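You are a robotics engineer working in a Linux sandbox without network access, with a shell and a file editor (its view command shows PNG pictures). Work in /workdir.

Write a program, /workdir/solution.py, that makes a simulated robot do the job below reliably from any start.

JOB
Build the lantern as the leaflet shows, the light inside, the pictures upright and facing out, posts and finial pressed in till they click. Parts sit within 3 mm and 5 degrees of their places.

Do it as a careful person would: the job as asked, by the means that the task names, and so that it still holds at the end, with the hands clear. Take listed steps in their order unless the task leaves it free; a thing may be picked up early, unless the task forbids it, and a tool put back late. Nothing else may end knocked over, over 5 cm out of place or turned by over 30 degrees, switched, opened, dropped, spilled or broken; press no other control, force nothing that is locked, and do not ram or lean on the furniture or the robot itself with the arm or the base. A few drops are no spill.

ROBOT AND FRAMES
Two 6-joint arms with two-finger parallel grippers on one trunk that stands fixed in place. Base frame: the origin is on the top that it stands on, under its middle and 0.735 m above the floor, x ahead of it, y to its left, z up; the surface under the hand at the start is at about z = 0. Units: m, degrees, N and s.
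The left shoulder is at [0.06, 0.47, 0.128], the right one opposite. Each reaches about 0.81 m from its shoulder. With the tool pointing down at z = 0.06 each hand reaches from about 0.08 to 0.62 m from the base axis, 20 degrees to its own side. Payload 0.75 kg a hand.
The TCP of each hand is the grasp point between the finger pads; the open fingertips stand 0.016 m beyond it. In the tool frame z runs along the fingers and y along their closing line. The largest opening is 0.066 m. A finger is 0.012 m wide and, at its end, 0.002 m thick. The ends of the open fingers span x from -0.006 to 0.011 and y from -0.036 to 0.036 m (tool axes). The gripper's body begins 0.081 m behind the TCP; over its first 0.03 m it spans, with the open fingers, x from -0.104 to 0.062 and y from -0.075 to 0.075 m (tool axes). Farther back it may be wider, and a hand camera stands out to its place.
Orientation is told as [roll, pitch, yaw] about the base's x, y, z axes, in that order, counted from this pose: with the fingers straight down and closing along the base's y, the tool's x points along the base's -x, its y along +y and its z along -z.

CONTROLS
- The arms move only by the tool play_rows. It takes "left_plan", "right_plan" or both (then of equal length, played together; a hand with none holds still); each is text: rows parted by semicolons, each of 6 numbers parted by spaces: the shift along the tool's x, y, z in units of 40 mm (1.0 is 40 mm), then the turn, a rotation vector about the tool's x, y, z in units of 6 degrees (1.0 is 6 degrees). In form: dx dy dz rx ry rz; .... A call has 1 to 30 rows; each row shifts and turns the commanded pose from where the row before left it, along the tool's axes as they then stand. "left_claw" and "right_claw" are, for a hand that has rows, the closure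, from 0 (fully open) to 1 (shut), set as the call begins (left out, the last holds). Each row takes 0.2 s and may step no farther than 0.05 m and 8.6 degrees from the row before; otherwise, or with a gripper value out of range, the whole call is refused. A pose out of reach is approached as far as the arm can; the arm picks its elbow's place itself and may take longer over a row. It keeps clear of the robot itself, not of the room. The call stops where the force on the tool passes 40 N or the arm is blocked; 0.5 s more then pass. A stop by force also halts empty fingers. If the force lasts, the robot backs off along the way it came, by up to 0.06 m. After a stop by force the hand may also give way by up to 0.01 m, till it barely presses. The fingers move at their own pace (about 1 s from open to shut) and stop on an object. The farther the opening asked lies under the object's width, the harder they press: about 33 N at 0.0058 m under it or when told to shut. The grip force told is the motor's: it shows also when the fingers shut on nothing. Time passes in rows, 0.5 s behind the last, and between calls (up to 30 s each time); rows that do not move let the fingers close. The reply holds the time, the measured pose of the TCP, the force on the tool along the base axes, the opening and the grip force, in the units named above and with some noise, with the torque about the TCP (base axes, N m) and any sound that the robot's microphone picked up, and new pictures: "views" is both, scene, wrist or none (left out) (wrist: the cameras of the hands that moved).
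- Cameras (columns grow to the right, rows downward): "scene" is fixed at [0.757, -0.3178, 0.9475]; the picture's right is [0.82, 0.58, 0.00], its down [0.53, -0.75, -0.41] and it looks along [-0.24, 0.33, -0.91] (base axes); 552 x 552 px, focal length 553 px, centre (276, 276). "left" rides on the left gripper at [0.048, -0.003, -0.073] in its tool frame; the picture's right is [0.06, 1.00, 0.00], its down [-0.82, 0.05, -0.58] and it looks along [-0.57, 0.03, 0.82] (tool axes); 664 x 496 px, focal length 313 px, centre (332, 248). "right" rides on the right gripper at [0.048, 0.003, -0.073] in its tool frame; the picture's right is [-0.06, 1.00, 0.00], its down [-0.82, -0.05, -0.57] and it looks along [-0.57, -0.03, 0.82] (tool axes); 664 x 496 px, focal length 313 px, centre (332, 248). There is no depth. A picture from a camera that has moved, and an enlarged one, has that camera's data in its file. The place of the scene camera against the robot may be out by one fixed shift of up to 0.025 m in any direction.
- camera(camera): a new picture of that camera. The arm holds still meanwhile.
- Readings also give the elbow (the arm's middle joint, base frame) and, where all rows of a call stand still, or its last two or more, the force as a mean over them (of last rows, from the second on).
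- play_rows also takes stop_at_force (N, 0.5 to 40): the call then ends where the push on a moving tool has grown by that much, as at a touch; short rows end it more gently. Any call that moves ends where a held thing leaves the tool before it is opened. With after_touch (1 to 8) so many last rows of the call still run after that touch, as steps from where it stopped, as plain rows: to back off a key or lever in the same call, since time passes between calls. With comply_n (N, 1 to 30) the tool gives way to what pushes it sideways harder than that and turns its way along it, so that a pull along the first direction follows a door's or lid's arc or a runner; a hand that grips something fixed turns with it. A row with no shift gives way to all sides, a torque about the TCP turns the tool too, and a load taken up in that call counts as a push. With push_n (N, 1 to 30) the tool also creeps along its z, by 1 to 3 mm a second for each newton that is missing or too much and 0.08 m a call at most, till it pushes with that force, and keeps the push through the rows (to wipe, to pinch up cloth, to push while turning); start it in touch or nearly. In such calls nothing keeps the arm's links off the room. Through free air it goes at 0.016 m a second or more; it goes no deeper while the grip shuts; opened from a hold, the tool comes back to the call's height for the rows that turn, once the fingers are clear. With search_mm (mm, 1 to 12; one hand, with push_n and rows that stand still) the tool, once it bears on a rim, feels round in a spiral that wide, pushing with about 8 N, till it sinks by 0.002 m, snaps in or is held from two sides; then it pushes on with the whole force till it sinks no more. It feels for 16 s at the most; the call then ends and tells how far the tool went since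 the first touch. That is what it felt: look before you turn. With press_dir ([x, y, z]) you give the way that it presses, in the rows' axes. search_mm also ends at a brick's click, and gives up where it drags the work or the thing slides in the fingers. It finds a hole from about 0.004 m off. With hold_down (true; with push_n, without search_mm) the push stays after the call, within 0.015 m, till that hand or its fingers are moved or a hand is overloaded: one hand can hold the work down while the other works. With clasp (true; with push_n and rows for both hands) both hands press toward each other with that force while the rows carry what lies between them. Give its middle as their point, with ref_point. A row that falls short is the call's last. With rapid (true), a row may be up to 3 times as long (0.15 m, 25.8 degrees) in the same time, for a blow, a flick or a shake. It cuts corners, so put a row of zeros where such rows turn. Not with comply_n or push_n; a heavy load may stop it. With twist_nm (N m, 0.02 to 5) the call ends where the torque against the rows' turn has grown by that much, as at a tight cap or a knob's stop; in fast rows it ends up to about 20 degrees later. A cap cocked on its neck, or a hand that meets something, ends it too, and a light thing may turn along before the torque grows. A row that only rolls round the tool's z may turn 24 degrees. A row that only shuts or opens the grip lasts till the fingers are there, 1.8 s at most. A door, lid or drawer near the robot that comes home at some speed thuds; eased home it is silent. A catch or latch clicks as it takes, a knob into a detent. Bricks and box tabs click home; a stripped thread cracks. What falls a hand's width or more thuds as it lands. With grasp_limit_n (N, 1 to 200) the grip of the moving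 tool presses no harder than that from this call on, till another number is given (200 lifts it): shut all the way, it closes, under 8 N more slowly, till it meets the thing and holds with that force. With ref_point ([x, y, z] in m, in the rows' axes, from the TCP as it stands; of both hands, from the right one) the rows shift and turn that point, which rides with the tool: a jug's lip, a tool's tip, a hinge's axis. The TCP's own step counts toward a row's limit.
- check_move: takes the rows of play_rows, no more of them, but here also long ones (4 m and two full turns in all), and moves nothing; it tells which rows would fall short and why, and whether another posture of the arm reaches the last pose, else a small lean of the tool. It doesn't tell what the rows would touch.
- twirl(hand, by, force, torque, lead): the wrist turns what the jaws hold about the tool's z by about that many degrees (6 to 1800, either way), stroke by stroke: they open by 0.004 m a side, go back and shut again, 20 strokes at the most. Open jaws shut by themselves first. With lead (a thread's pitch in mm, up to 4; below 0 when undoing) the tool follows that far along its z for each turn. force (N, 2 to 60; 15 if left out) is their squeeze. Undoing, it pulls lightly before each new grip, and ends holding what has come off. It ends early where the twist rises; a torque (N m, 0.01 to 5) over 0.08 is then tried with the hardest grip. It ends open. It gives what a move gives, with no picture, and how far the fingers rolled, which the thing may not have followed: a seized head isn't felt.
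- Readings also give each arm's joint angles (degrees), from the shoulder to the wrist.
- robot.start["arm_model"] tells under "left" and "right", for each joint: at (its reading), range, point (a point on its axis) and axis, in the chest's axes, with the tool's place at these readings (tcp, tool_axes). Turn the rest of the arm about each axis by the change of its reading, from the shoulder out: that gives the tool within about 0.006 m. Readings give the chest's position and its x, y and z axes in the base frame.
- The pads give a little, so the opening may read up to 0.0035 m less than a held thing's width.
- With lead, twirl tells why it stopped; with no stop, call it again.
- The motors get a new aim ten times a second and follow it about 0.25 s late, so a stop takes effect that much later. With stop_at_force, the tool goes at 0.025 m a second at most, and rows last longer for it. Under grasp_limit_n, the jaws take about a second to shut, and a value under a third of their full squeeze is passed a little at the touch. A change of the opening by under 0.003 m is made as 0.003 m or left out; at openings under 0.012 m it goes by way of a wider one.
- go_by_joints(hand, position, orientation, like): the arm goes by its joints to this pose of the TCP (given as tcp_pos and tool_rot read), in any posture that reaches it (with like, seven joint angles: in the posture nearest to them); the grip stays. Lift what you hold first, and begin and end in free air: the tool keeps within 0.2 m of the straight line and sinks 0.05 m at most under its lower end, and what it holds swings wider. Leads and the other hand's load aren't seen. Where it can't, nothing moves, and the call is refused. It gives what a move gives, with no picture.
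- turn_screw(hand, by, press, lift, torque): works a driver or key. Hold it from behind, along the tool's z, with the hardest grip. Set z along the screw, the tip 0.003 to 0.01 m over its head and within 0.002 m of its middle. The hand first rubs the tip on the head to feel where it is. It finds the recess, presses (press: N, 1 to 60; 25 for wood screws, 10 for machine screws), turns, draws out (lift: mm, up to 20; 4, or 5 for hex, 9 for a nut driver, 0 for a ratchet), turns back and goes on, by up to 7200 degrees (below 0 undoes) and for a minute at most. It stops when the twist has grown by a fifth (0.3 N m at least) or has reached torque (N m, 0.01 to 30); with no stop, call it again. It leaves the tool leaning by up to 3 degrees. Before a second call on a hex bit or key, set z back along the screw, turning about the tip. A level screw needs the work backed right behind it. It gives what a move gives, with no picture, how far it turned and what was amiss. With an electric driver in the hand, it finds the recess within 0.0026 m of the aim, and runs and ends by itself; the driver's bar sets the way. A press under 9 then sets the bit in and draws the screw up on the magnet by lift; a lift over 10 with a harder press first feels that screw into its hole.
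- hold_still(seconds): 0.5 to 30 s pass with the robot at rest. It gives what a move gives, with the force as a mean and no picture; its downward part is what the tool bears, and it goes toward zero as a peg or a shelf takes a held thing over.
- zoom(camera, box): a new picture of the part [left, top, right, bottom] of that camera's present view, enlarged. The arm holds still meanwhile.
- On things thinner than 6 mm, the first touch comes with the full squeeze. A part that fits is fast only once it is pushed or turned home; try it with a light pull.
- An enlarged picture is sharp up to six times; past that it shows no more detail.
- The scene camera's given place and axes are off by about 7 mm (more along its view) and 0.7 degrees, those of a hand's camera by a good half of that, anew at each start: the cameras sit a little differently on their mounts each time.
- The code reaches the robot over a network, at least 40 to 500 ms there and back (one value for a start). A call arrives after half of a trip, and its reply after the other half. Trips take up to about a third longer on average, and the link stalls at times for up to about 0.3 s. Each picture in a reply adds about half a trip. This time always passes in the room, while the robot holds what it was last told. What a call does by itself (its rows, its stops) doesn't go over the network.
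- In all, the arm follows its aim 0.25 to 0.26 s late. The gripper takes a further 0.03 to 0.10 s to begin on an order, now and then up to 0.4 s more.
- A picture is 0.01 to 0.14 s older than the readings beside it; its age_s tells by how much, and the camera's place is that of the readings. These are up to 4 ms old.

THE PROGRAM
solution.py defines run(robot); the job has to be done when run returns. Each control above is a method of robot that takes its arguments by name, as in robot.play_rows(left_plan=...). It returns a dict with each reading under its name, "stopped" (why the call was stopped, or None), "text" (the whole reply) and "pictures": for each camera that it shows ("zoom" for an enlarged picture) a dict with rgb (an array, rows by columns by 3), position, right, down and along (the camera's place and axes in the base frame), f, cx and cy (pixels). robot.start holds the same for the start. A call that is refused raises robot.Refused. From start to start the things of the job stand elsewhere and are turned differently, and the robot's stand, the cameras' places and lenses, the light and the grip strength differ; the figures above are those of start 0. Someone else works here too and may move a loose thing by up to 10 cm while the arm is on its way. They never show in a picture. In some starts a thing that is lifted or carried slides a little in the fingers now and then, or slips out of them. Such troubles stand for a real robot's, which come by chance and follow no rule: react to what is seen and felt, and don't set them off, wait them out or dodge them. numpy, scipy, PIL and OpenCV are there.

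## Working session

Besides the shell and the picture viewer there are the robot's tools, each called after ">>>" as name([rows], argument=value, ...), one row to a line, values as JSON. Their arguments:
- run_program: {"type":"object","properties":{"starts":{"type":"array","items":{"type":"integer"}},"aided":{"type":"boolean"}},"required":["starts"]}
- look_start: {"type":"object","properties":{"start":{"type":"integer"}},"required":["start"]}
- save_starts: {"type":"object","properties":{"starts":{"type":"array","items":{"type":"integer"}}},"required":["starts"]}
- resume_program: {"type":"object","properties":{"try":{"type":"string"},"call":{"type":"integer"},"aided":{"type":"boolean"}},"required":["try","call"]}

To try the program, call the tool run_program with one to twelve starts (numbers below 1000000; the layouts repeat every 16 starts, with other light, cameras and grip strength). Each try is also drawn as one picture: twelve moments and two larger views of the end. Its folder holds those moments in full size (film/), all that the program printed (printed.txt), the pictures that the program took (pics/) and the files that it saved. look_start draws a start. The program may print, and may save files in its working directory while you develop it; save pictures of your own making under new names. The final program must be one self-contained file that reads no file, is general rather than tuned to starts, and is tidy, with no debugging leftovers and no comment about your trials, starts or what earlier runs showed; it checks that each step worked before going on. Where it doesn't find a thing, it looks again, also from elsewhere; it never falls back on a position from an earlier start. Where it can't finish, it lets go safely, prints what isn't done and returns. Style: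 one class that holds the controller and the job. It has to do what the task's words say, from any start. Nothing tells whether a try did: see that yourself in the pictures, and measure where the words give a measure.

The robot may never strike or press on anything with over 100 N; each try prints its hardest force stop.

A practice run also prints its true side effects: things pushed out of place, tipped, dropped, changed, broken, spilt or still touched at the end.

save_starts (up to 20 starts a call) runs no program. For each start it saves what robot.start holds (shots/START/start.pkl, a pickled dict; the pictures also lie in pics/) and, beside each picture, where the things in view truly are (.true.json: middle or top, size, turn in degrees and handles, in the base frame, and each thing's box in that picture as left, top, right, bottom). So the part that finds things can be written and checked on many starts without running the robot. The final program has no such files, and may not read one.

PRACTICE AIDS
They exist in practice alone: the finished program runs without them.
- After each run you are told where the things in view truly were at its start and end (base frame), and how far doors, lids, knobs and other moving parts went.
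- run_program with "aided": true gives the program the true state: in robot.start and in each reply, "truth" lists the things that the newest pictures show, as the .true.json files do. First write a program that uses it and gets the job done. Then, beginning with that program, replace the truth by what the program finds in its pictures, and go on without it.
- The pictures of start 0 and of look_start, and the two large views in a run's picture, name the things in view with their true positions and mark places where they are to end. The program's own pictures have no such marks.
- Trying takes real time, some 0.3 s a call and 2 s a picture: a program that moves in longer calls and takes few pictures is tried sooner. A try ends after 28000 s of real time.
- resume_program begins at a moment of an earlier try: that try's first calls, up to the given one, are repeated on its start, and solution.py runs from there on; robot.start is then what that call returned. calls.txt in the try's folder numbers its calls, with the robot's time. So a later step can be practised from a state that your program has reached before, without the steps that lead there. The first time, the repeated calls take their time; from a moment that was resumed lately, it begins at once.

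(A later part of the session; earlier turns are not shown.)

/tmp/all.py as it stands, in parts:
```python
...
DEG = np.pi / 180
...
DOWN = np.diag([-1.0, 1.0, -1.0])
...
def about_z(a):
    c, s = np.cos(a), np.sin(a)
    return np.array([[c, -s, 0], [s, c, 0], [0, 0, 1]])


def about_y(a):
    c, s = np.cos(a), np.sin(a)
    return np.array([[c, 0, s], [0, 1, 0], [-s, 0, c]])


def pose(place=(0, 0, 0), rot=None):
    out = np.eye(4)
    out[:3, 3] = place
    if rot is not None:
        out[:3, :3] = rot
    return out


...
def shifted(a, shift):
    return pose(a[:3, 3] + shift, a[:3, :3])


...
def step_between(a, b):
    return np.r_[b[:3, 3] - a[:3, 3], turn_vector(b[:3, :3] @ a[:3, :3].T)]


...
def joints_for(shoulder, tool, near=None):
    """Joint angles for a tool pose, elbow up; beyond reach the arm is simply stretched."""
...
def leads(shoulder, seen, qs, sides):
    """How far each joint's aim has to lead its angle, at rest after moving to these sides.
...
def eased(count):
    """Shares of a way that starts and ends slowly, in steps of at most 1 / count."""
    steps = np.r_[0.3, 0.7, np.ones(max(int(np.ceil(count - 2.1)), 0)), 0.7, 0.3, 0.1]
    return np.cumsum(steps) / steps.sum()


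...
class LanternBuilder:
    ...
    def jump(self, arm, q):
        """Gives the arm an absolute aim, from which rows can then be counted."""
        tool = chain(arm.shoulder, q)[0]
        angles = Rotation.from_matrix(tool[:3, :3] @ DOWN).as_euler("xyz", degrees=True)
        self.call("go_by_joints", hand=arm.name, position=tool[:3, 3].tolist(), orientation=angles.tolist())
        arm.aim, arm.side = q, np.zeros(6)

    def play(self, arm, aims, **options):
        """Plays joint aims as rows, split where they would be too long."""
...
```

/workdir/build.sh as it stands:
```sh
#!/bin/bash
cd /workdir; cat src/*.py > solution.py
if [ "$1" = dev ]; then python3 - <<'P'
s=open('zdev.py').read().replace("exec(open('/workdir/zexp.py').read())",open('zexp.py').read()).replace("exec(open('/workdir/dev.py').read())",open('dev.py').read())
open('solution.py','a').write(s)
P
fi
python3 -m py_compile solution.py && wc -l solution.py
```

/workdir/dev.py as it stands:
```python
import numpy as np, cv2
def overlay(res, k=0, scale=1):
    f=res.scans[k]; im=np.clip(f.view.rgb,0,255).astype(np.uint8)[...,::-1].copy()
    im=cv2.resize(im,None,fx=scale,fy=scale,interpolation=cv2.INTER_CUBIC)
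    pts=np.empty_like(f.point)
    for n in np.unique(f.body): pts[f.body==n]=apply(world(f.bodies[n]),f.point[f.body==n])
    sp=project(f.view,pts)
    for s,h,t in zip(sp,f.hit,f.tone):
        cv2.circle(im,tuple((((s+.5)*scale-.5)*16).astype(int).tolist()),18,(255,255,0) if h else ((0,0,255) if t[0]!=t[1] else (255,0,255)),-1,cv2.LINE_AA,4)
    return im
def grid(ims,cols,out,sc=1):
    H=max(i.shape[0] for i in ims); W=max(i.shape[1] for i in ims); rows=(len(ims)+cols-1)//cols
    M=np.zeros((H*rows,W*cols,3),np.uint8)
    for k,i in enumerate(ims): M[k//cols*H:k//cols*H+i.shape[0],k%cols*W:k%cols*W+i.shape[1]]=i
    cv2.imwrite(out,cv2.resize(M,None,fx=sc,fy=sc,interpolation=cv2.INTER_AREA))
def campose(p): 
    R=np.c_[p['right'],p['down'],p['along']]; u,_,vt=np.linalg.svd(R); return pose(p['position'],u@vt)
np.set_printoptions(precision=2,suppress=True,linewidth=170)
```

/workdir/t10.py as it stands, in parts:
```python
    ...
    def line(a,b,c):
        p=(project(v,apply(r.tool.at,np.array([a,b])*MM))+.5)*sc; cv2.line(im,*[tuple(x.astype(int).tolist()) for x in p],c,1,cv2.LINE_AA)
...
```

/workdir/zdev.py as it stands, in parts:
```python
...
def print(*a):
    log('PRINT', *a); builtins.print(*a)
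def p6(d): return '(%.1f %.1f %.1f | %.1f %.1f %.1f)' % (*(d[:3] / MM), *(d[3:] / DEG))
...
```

>>> run_program(starts=[5])

```text
start 5: the program ran to its end; ended at 114 s after 133 calls; force stops 0; side effects: none; picture: runs/020_start5/film.png
truly, at the start (base frame, m): light puck middle [0.333, -0.216, 0.028], turned -173.0 degrees; picture panel middle [0.557, 0.008, 0.051], turned 90.0 degrees; picture panel middle [0.557, 0.11, 0.051], turned 90.0 degrees; picture panel middle [0.472, 0.008, 0.051], turned 90.0 degrees; picture panel middle [0.472, 0.11, 0.051], turned 90.0 degrees; lantern roof middle [0.38, -0.315, 0.03], turned 90.0 degrees; corner post middle [0.555, -0.245, 0.061], turned 90.0 degrees; corner post middle [0.555, -0.315, 0.061], turned 90.0 degrees; corner post middle [0.477, -0.245, 0.061], turned 90.0 degrees; corner post middle [0.477, -0.315, 0.061], turned 90.0 degrees; finial middle [0.322, 0.038, 0.02], turned 127.0 degrees; leaflet middle [0.174, -0.099, 0.133], turned 89.0 degrees; lantern base middle [0.47, -0.12, 0.02], turned 90.0 degrees; lantern kit board middle [0.47, -0.12, 0.013], turned 90.0 degrees
truly, at the end (base frame, m): light puck middle [0.333, -0.216, 0.028], turned -173.0 degrees; picture panel middle [0.557, 0.008, 0.051], turned 90.0 degrees; picture panel middle [0.557, 0.11, 0.051], turned 90.0 degrees; picture panel middle [0.472, 0.008, 0.051], turned 90.0 degrees; picture panel middle [0.472, 0.11, 0.051], turned 90.0 degrees; lantern roof middle [0.38, -0.315, 0.03], turned 90.0 degrees; corner post middle [0.555, -0.245, 0.061], turned 90.0 degrees; corner post middle [0.555, -0.315, 0.061], turned 90.0 degrees; corner post middle [0.477, -0.245, 0.061], turned 90.0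 degrees; corner post middle [0.477, -0.315, 0.061], turned 90.0 degrees; finial middle [0.322, 0.038, 0.02], turned 127.0 degrees; lantern base middle [0.47, -0.12, 0.02], turned 90.0 degrees; leaflet middle [0.174, -0.099, 0.133], turned 89.0 degrees; lantern kit board middle [0.47, -0.12, 0.013], turned 90.0 degrees
real 85 s, cpu 1 s
```

```bash
cd /workdir && cat > t12.py <<'E'
exec(open('off.py').read())
sh,D=pickle.load(open('runs/020_start5/D.pkl','rb'))
im=np.full((900,1400,3),255,np.uint8); cols=[(0,0,0),(255,0,0),(0,160,0),(0,0,255),(200,0,200),(0,160,200)]
for n,T in enumerate(('r5','d5','d4')):
    R=[d for d in D if d[0]==T]; JA=np.array([d[5] for d in R])[:,[0,1,3,4,5,6]]; Q=np.array([d[3] for d in R])/DEG; W=np.array([d[4] for d in R])
    Q=(Q+JA)/2
    for j in range(6):
        cv2.polylines(im,[np.c_[n*460+np.arange(len(R))*9,500-(Q[:,j]-Q[0,j])*120+j*6].astype(np.int32)],False,cols[j],2)
    for j in range(3): cv2.polylines(im,[np.c_[n*460+np.arange(len(R))*9,750-W[:,j]*12].astype(np.int32)],False,cols[j],1)
for k in range(-2,9): cv2.line(im,(0,500-k*60),(1400,500-k*60),(220,220,220))
cv2.imwrite('v/a.png',im)
E
python3 t12.py
```

```text
(no output)
```

View /workdir/v/a.png

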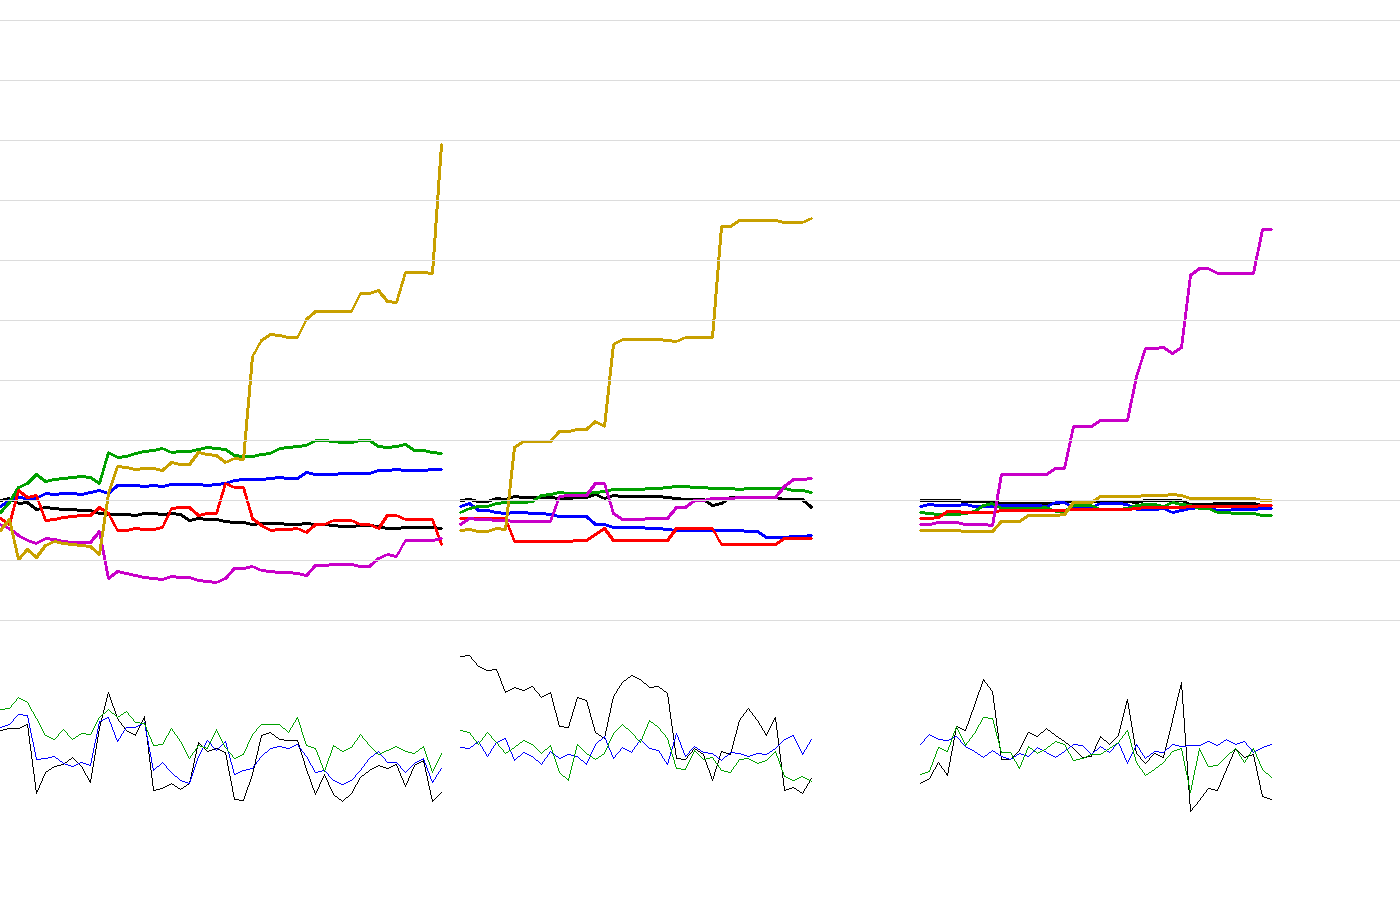

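```bash
cd /workdir
cat > zexp.py <<'E'
RESUME=None
def main(self):
    arm=self.arms[1]
    self.jump(arm, joints_for(arm.shoulder, shifted(arm.read, Z * 0.015)))
    T=pose((.51,-.06,.2),about_z(90*DEG)@about_y(-40*DEG)@DOWN)
    q0=joints_for(arm.shoulder,T); print(q0/DEG)
    self.play(arm,arm.q+np.outer(eased(15),q0-arm.q))
    for h in (.005,.015):
      q1=joints_for(arm.shoulder,shifted(T,Z*h)); s=np.sign(q0-q1)*(np.abs(q0-q1)>.01*DEG); print((q0-q1)/DEG)
      lo=q0+leads(arm.shoulder,[],[q0],[s])[0]; hi=q1+leads(arm.shoulder,[],[q1],[-s])[0]
      for mode in ('row','row2','eased','jump'):
        P=[]
        for k in range(9):
            self.play(arm,[hi,hi])
            if mode=='row': self.play(arm,[lo])
            if mode=='row2': self.play(arm,[(lo+hi)/2,lo])
            if mode=='eased': self.play(arm,hi+np.outer(eased(4),lo-hi))
            if mode=='jump': self.jump(arm,lo)
            P.append(step_between(T,arm.read))
        P=np.array(P[1:]); print(h,mode,p6(P.mean(0)),p6(P.std(0)))
E
./build.sh dev
```

```text
1589 solution.py
```

>>> run_program(starts=[5,0])

```text
start 5: the program ran to its end; ended at 161 s after 146 calls; force stops 0; side effects: none; picture: runs/021_start5/film.png
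truly, at the start (base frame, m): light puck middle [0.333, -0.216, 0.028], turned -173.0 degrees; picture panel middle [0.557, 0.008, 0.051], turned 90.0 degrees; picture panel middle [0.557, 0.11, 0.051], turned 90.0 degrees; picture panel middle [0.472, 0.008, 0.051], turned 90.0 degrees; picture panel middle [0.472, 0.11, 0.051], turned 90.0 degrees; lantern roof middle [0.38, -0.315, 0.03], turned 90.0 degrees; corner post middle [0.555, -0.245, 0.061], turned 90.0 degrees; corner post middle [0.555, -0.315, 0.061], turned 90.0 degrees; corner post middle [0.477, -0.245, 0.061], turned 90.0 degrees; corner post middle [0.477, -0.315, 0.061], turned 90.0 degrees; finial middle [0.322, 0.038, 0.02], turned 127.0 degrees; leaflet middle [0.174, -0.099, 0.133], turned 89.0 degrees; lantern base middle [0.47, -0.12, 0.02], turned 90.0 degrees; lantern kit board middle [0.47, -0.12, 0.013], turned 90.0 degrees
truly, at the end (base frame, m): light puck middle [0.333, -0.216, 0.028], turned -173.0 degrees; picture panel middle [0.557, 0.008, 0.051], turned 90.0 degrees; picture panel middle [0.557, 0.11, 0.051], turned 90.0 degrees; picture panel middle [0.472, 0.008, 0.051], turned 90.0 degrees; picture panel middle [0.472, 0.11, 0.051], turned 90.0 degrees; lantern roof middle [0.38, -0.315, 0.03], turned 90.0 degrees; corner post middle [0.555, -0.245, 0.061], turned 90.0 degrees; corner post middle [0.555, -0.315, 0.061], turned 90.0 degrees; corner post middle [0.477, -0.245, 0.061], turned 90.0 degrees; corner post middle [0.477, -0.315, 0.061], turned 90.0 degrees; finial middle [0.322, 0.038, 0.02], turned 127.0 degrees; lantern base middle [0.47, -0.12, 0.02], turned 90.0 degrees; lantern kit board middle [0.47, -0.12, 0.013], turned 90.0 degrees; leaflet middle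 [0.174, -0.099, 0.133], turned 89.0 degrees
[ 32.03  37.91  47.26  34.53  74.03 -61.48]
[ 0.   -0.15  1.23  0.17 -0.89 -0.63]
0.005 row (-0.8 1.6 7.3 | 0.5 -0.9 0.1) (0.4 0.5 1.8 | 0.1 0.2 0.1)
0.005 row2 (0.4 1.4 6.6 | 0.5 -0.9 -0.1) (0.3 0.3 1.8 | 0.1 0.1 0.1)
0.005 eased (1.5 1.6 7.0 | 0.5 -0.9 -0.1) (0.2 0.2 1.2 | 0.1 0.2 0.1)
0.005 jump (0.6 0.9 6.9 | 0.4 -0.9 -0.1) (0.3 0.2 1.3 | 0.0 0.1 0.2)
[ 0.   -0.57  3.9   0.49 -2.75 -1.94]
0.015 row (0.8 0.7 6.2 | 0.3 -0.8 -0.0) (0.4 0.3 1.1 | 0.1 0.1 0.1)
0.015 row2 (0.3 0.3 6.1 | 0.3 -0.7 -0.0) (0.4 0.3 0.4 | 0.1 0.1 0.1)
0.015 eased (0.5 -0.2 6.6 | 0.4 -0.7 -0.1) (0.3 0.3 0.3 | 0.1 0.1 0.1)
0.015 jump (1.9 0.1 6.2 | 0.4 -0.9 -0.1) (0.2 0.2 1.0 | 0.0 0.1 0.1)
real 117 s, cpu 1 s

start 0: the program ran to its end; ended at 199 s after 146 calls; force stops 0; side effects: none; picture: runs/021_start0/film.png
truly, at the start (base frame, m): light puck middle [0.58, -0.067, 0.028], turned 23.0 degrees; picture panel middle [0.557, 0.058, 0.051], turned 90.0 degrees; picture panel middle [0.557, 0.16, 0.051], turned 90.0 degrees; picture panel middle [0.472, 0.058, 0.051], turned 90.0 degrees; picture panel middle [0.472, 0.16, 0.051], turned 90.0 degrees; lantern roof middle [0.389, -0.36, 0.03], turned -33.0 degrees; corner post middle [0.555, -0.195, 0.061], turned 90.0 degrees; corner post middle [0.555, -0.265, 0.061], turned 90.0 degrees; corner post middle [0.477, -0.195, 0.061], turned 90.0 degrees; corner post middle [0.477, -0.265, 0.061], turned 90.0 degrees; finial middle [0.479, 0.244, 0.012], turned 75.0 degrees; leaflet middle [0.2, -0.1, 0.133], turned 90.0 degrees; lantern base middle [0.47, -0.07, 0.02], turned 90.0 degrees; lantern kit board middle [0.47, -0.07, 0.013], turned 90.0 degrees
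truly, at the end (base frame, m): light puck middle [0.58, -0.067, 0.028], turned 23.0 degrees; picture panel middle [0.557, 0.058, 0.051], turned 90.0 degrees; picture panel middle [0.557, 0.16, 0.051], turned 90.0 degrees; picture panel middle [0.472, 0.058, 0.051], turned 90.0 degrees; picture panel middle [0.472, 0.16, 0.051], turned 90.0 degrees; lantern roof middle [0.389, -0.36, 0.03], turned -33.0 degrees; corner post middle [0.555, -0.195, 0.061], turned 90.0 degrees; corner post middle [0.555, -0.265, 0.061], turned 90.0 degrees; corner post middle [0.477, -0.195, 0.061], turned 90.0 degrees; corner post middle [0.477, -0.265, 0.061], turned 90.0 degrees; finial middle [0.479, 0.244, 0.012], turned 75.0 degrees; lantern base middle [0.47, -0.07, 0.02], turned 90.0 degrees; lantern kit board middle [0.47, -0.07, 0.013], turned 90.0 degrees; leaflet middle [0.2, -0.1, 0.133], turned 90.0 degrees
[ 32.03  37.91  47.26  34.53  74.03 -61.48]
[ 0.   -0.15  1.23  0.17 -0.89 -0.63]
0.005 row (-0.5 1.9 7.2 | 0.5 -0.8 0.1) (0.4 0.3 1.5 | 0.1 0.2 0.1)
0.005 row2 (0.7 2.0 6.5 | 0.6 -0.9 -0.1) (0.5 0.3 1.3 | 0.1 0.2 0.1)
0.005 eased (1.6 1.8 6.2 | 0.4 -0.9 -0.1) (0.3 0.3 1.4 | 0.1 0.1 0.1)
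0.005 jump (0.6 1.4 6.5 | 0.5 -0.8 -0.2) (0.4 0.4 1.6 | 0.1 0.1 0.2)
[ 0.   -0.57  3.9   0.49 -2.75 -1.94]
0.015 row (1.2 1.1 4.6 | 0.3 -0.7 -0.1) (0.5 0.5 0.3 | 0.2 0.1 0.2)
0.015 row2 (0.7 0.4 5.6 | 0.4 -0.8 0.0) (0.6 0.2 0.4 | 0.1 0.1 0.1)
0.015 eased (0.2 -0.0 6.6 | 0.5 -0.6 0.1) (0.6 0.4 0.3 | 0.2 0.1 0.2)
0.015 jump (1.5 0.6 5.0 | 0.5 -0.6 -0.1) (0.3 0.4 0.1 | 0.2 0.1 0.1)
real 136 s, cpu 1 s
```

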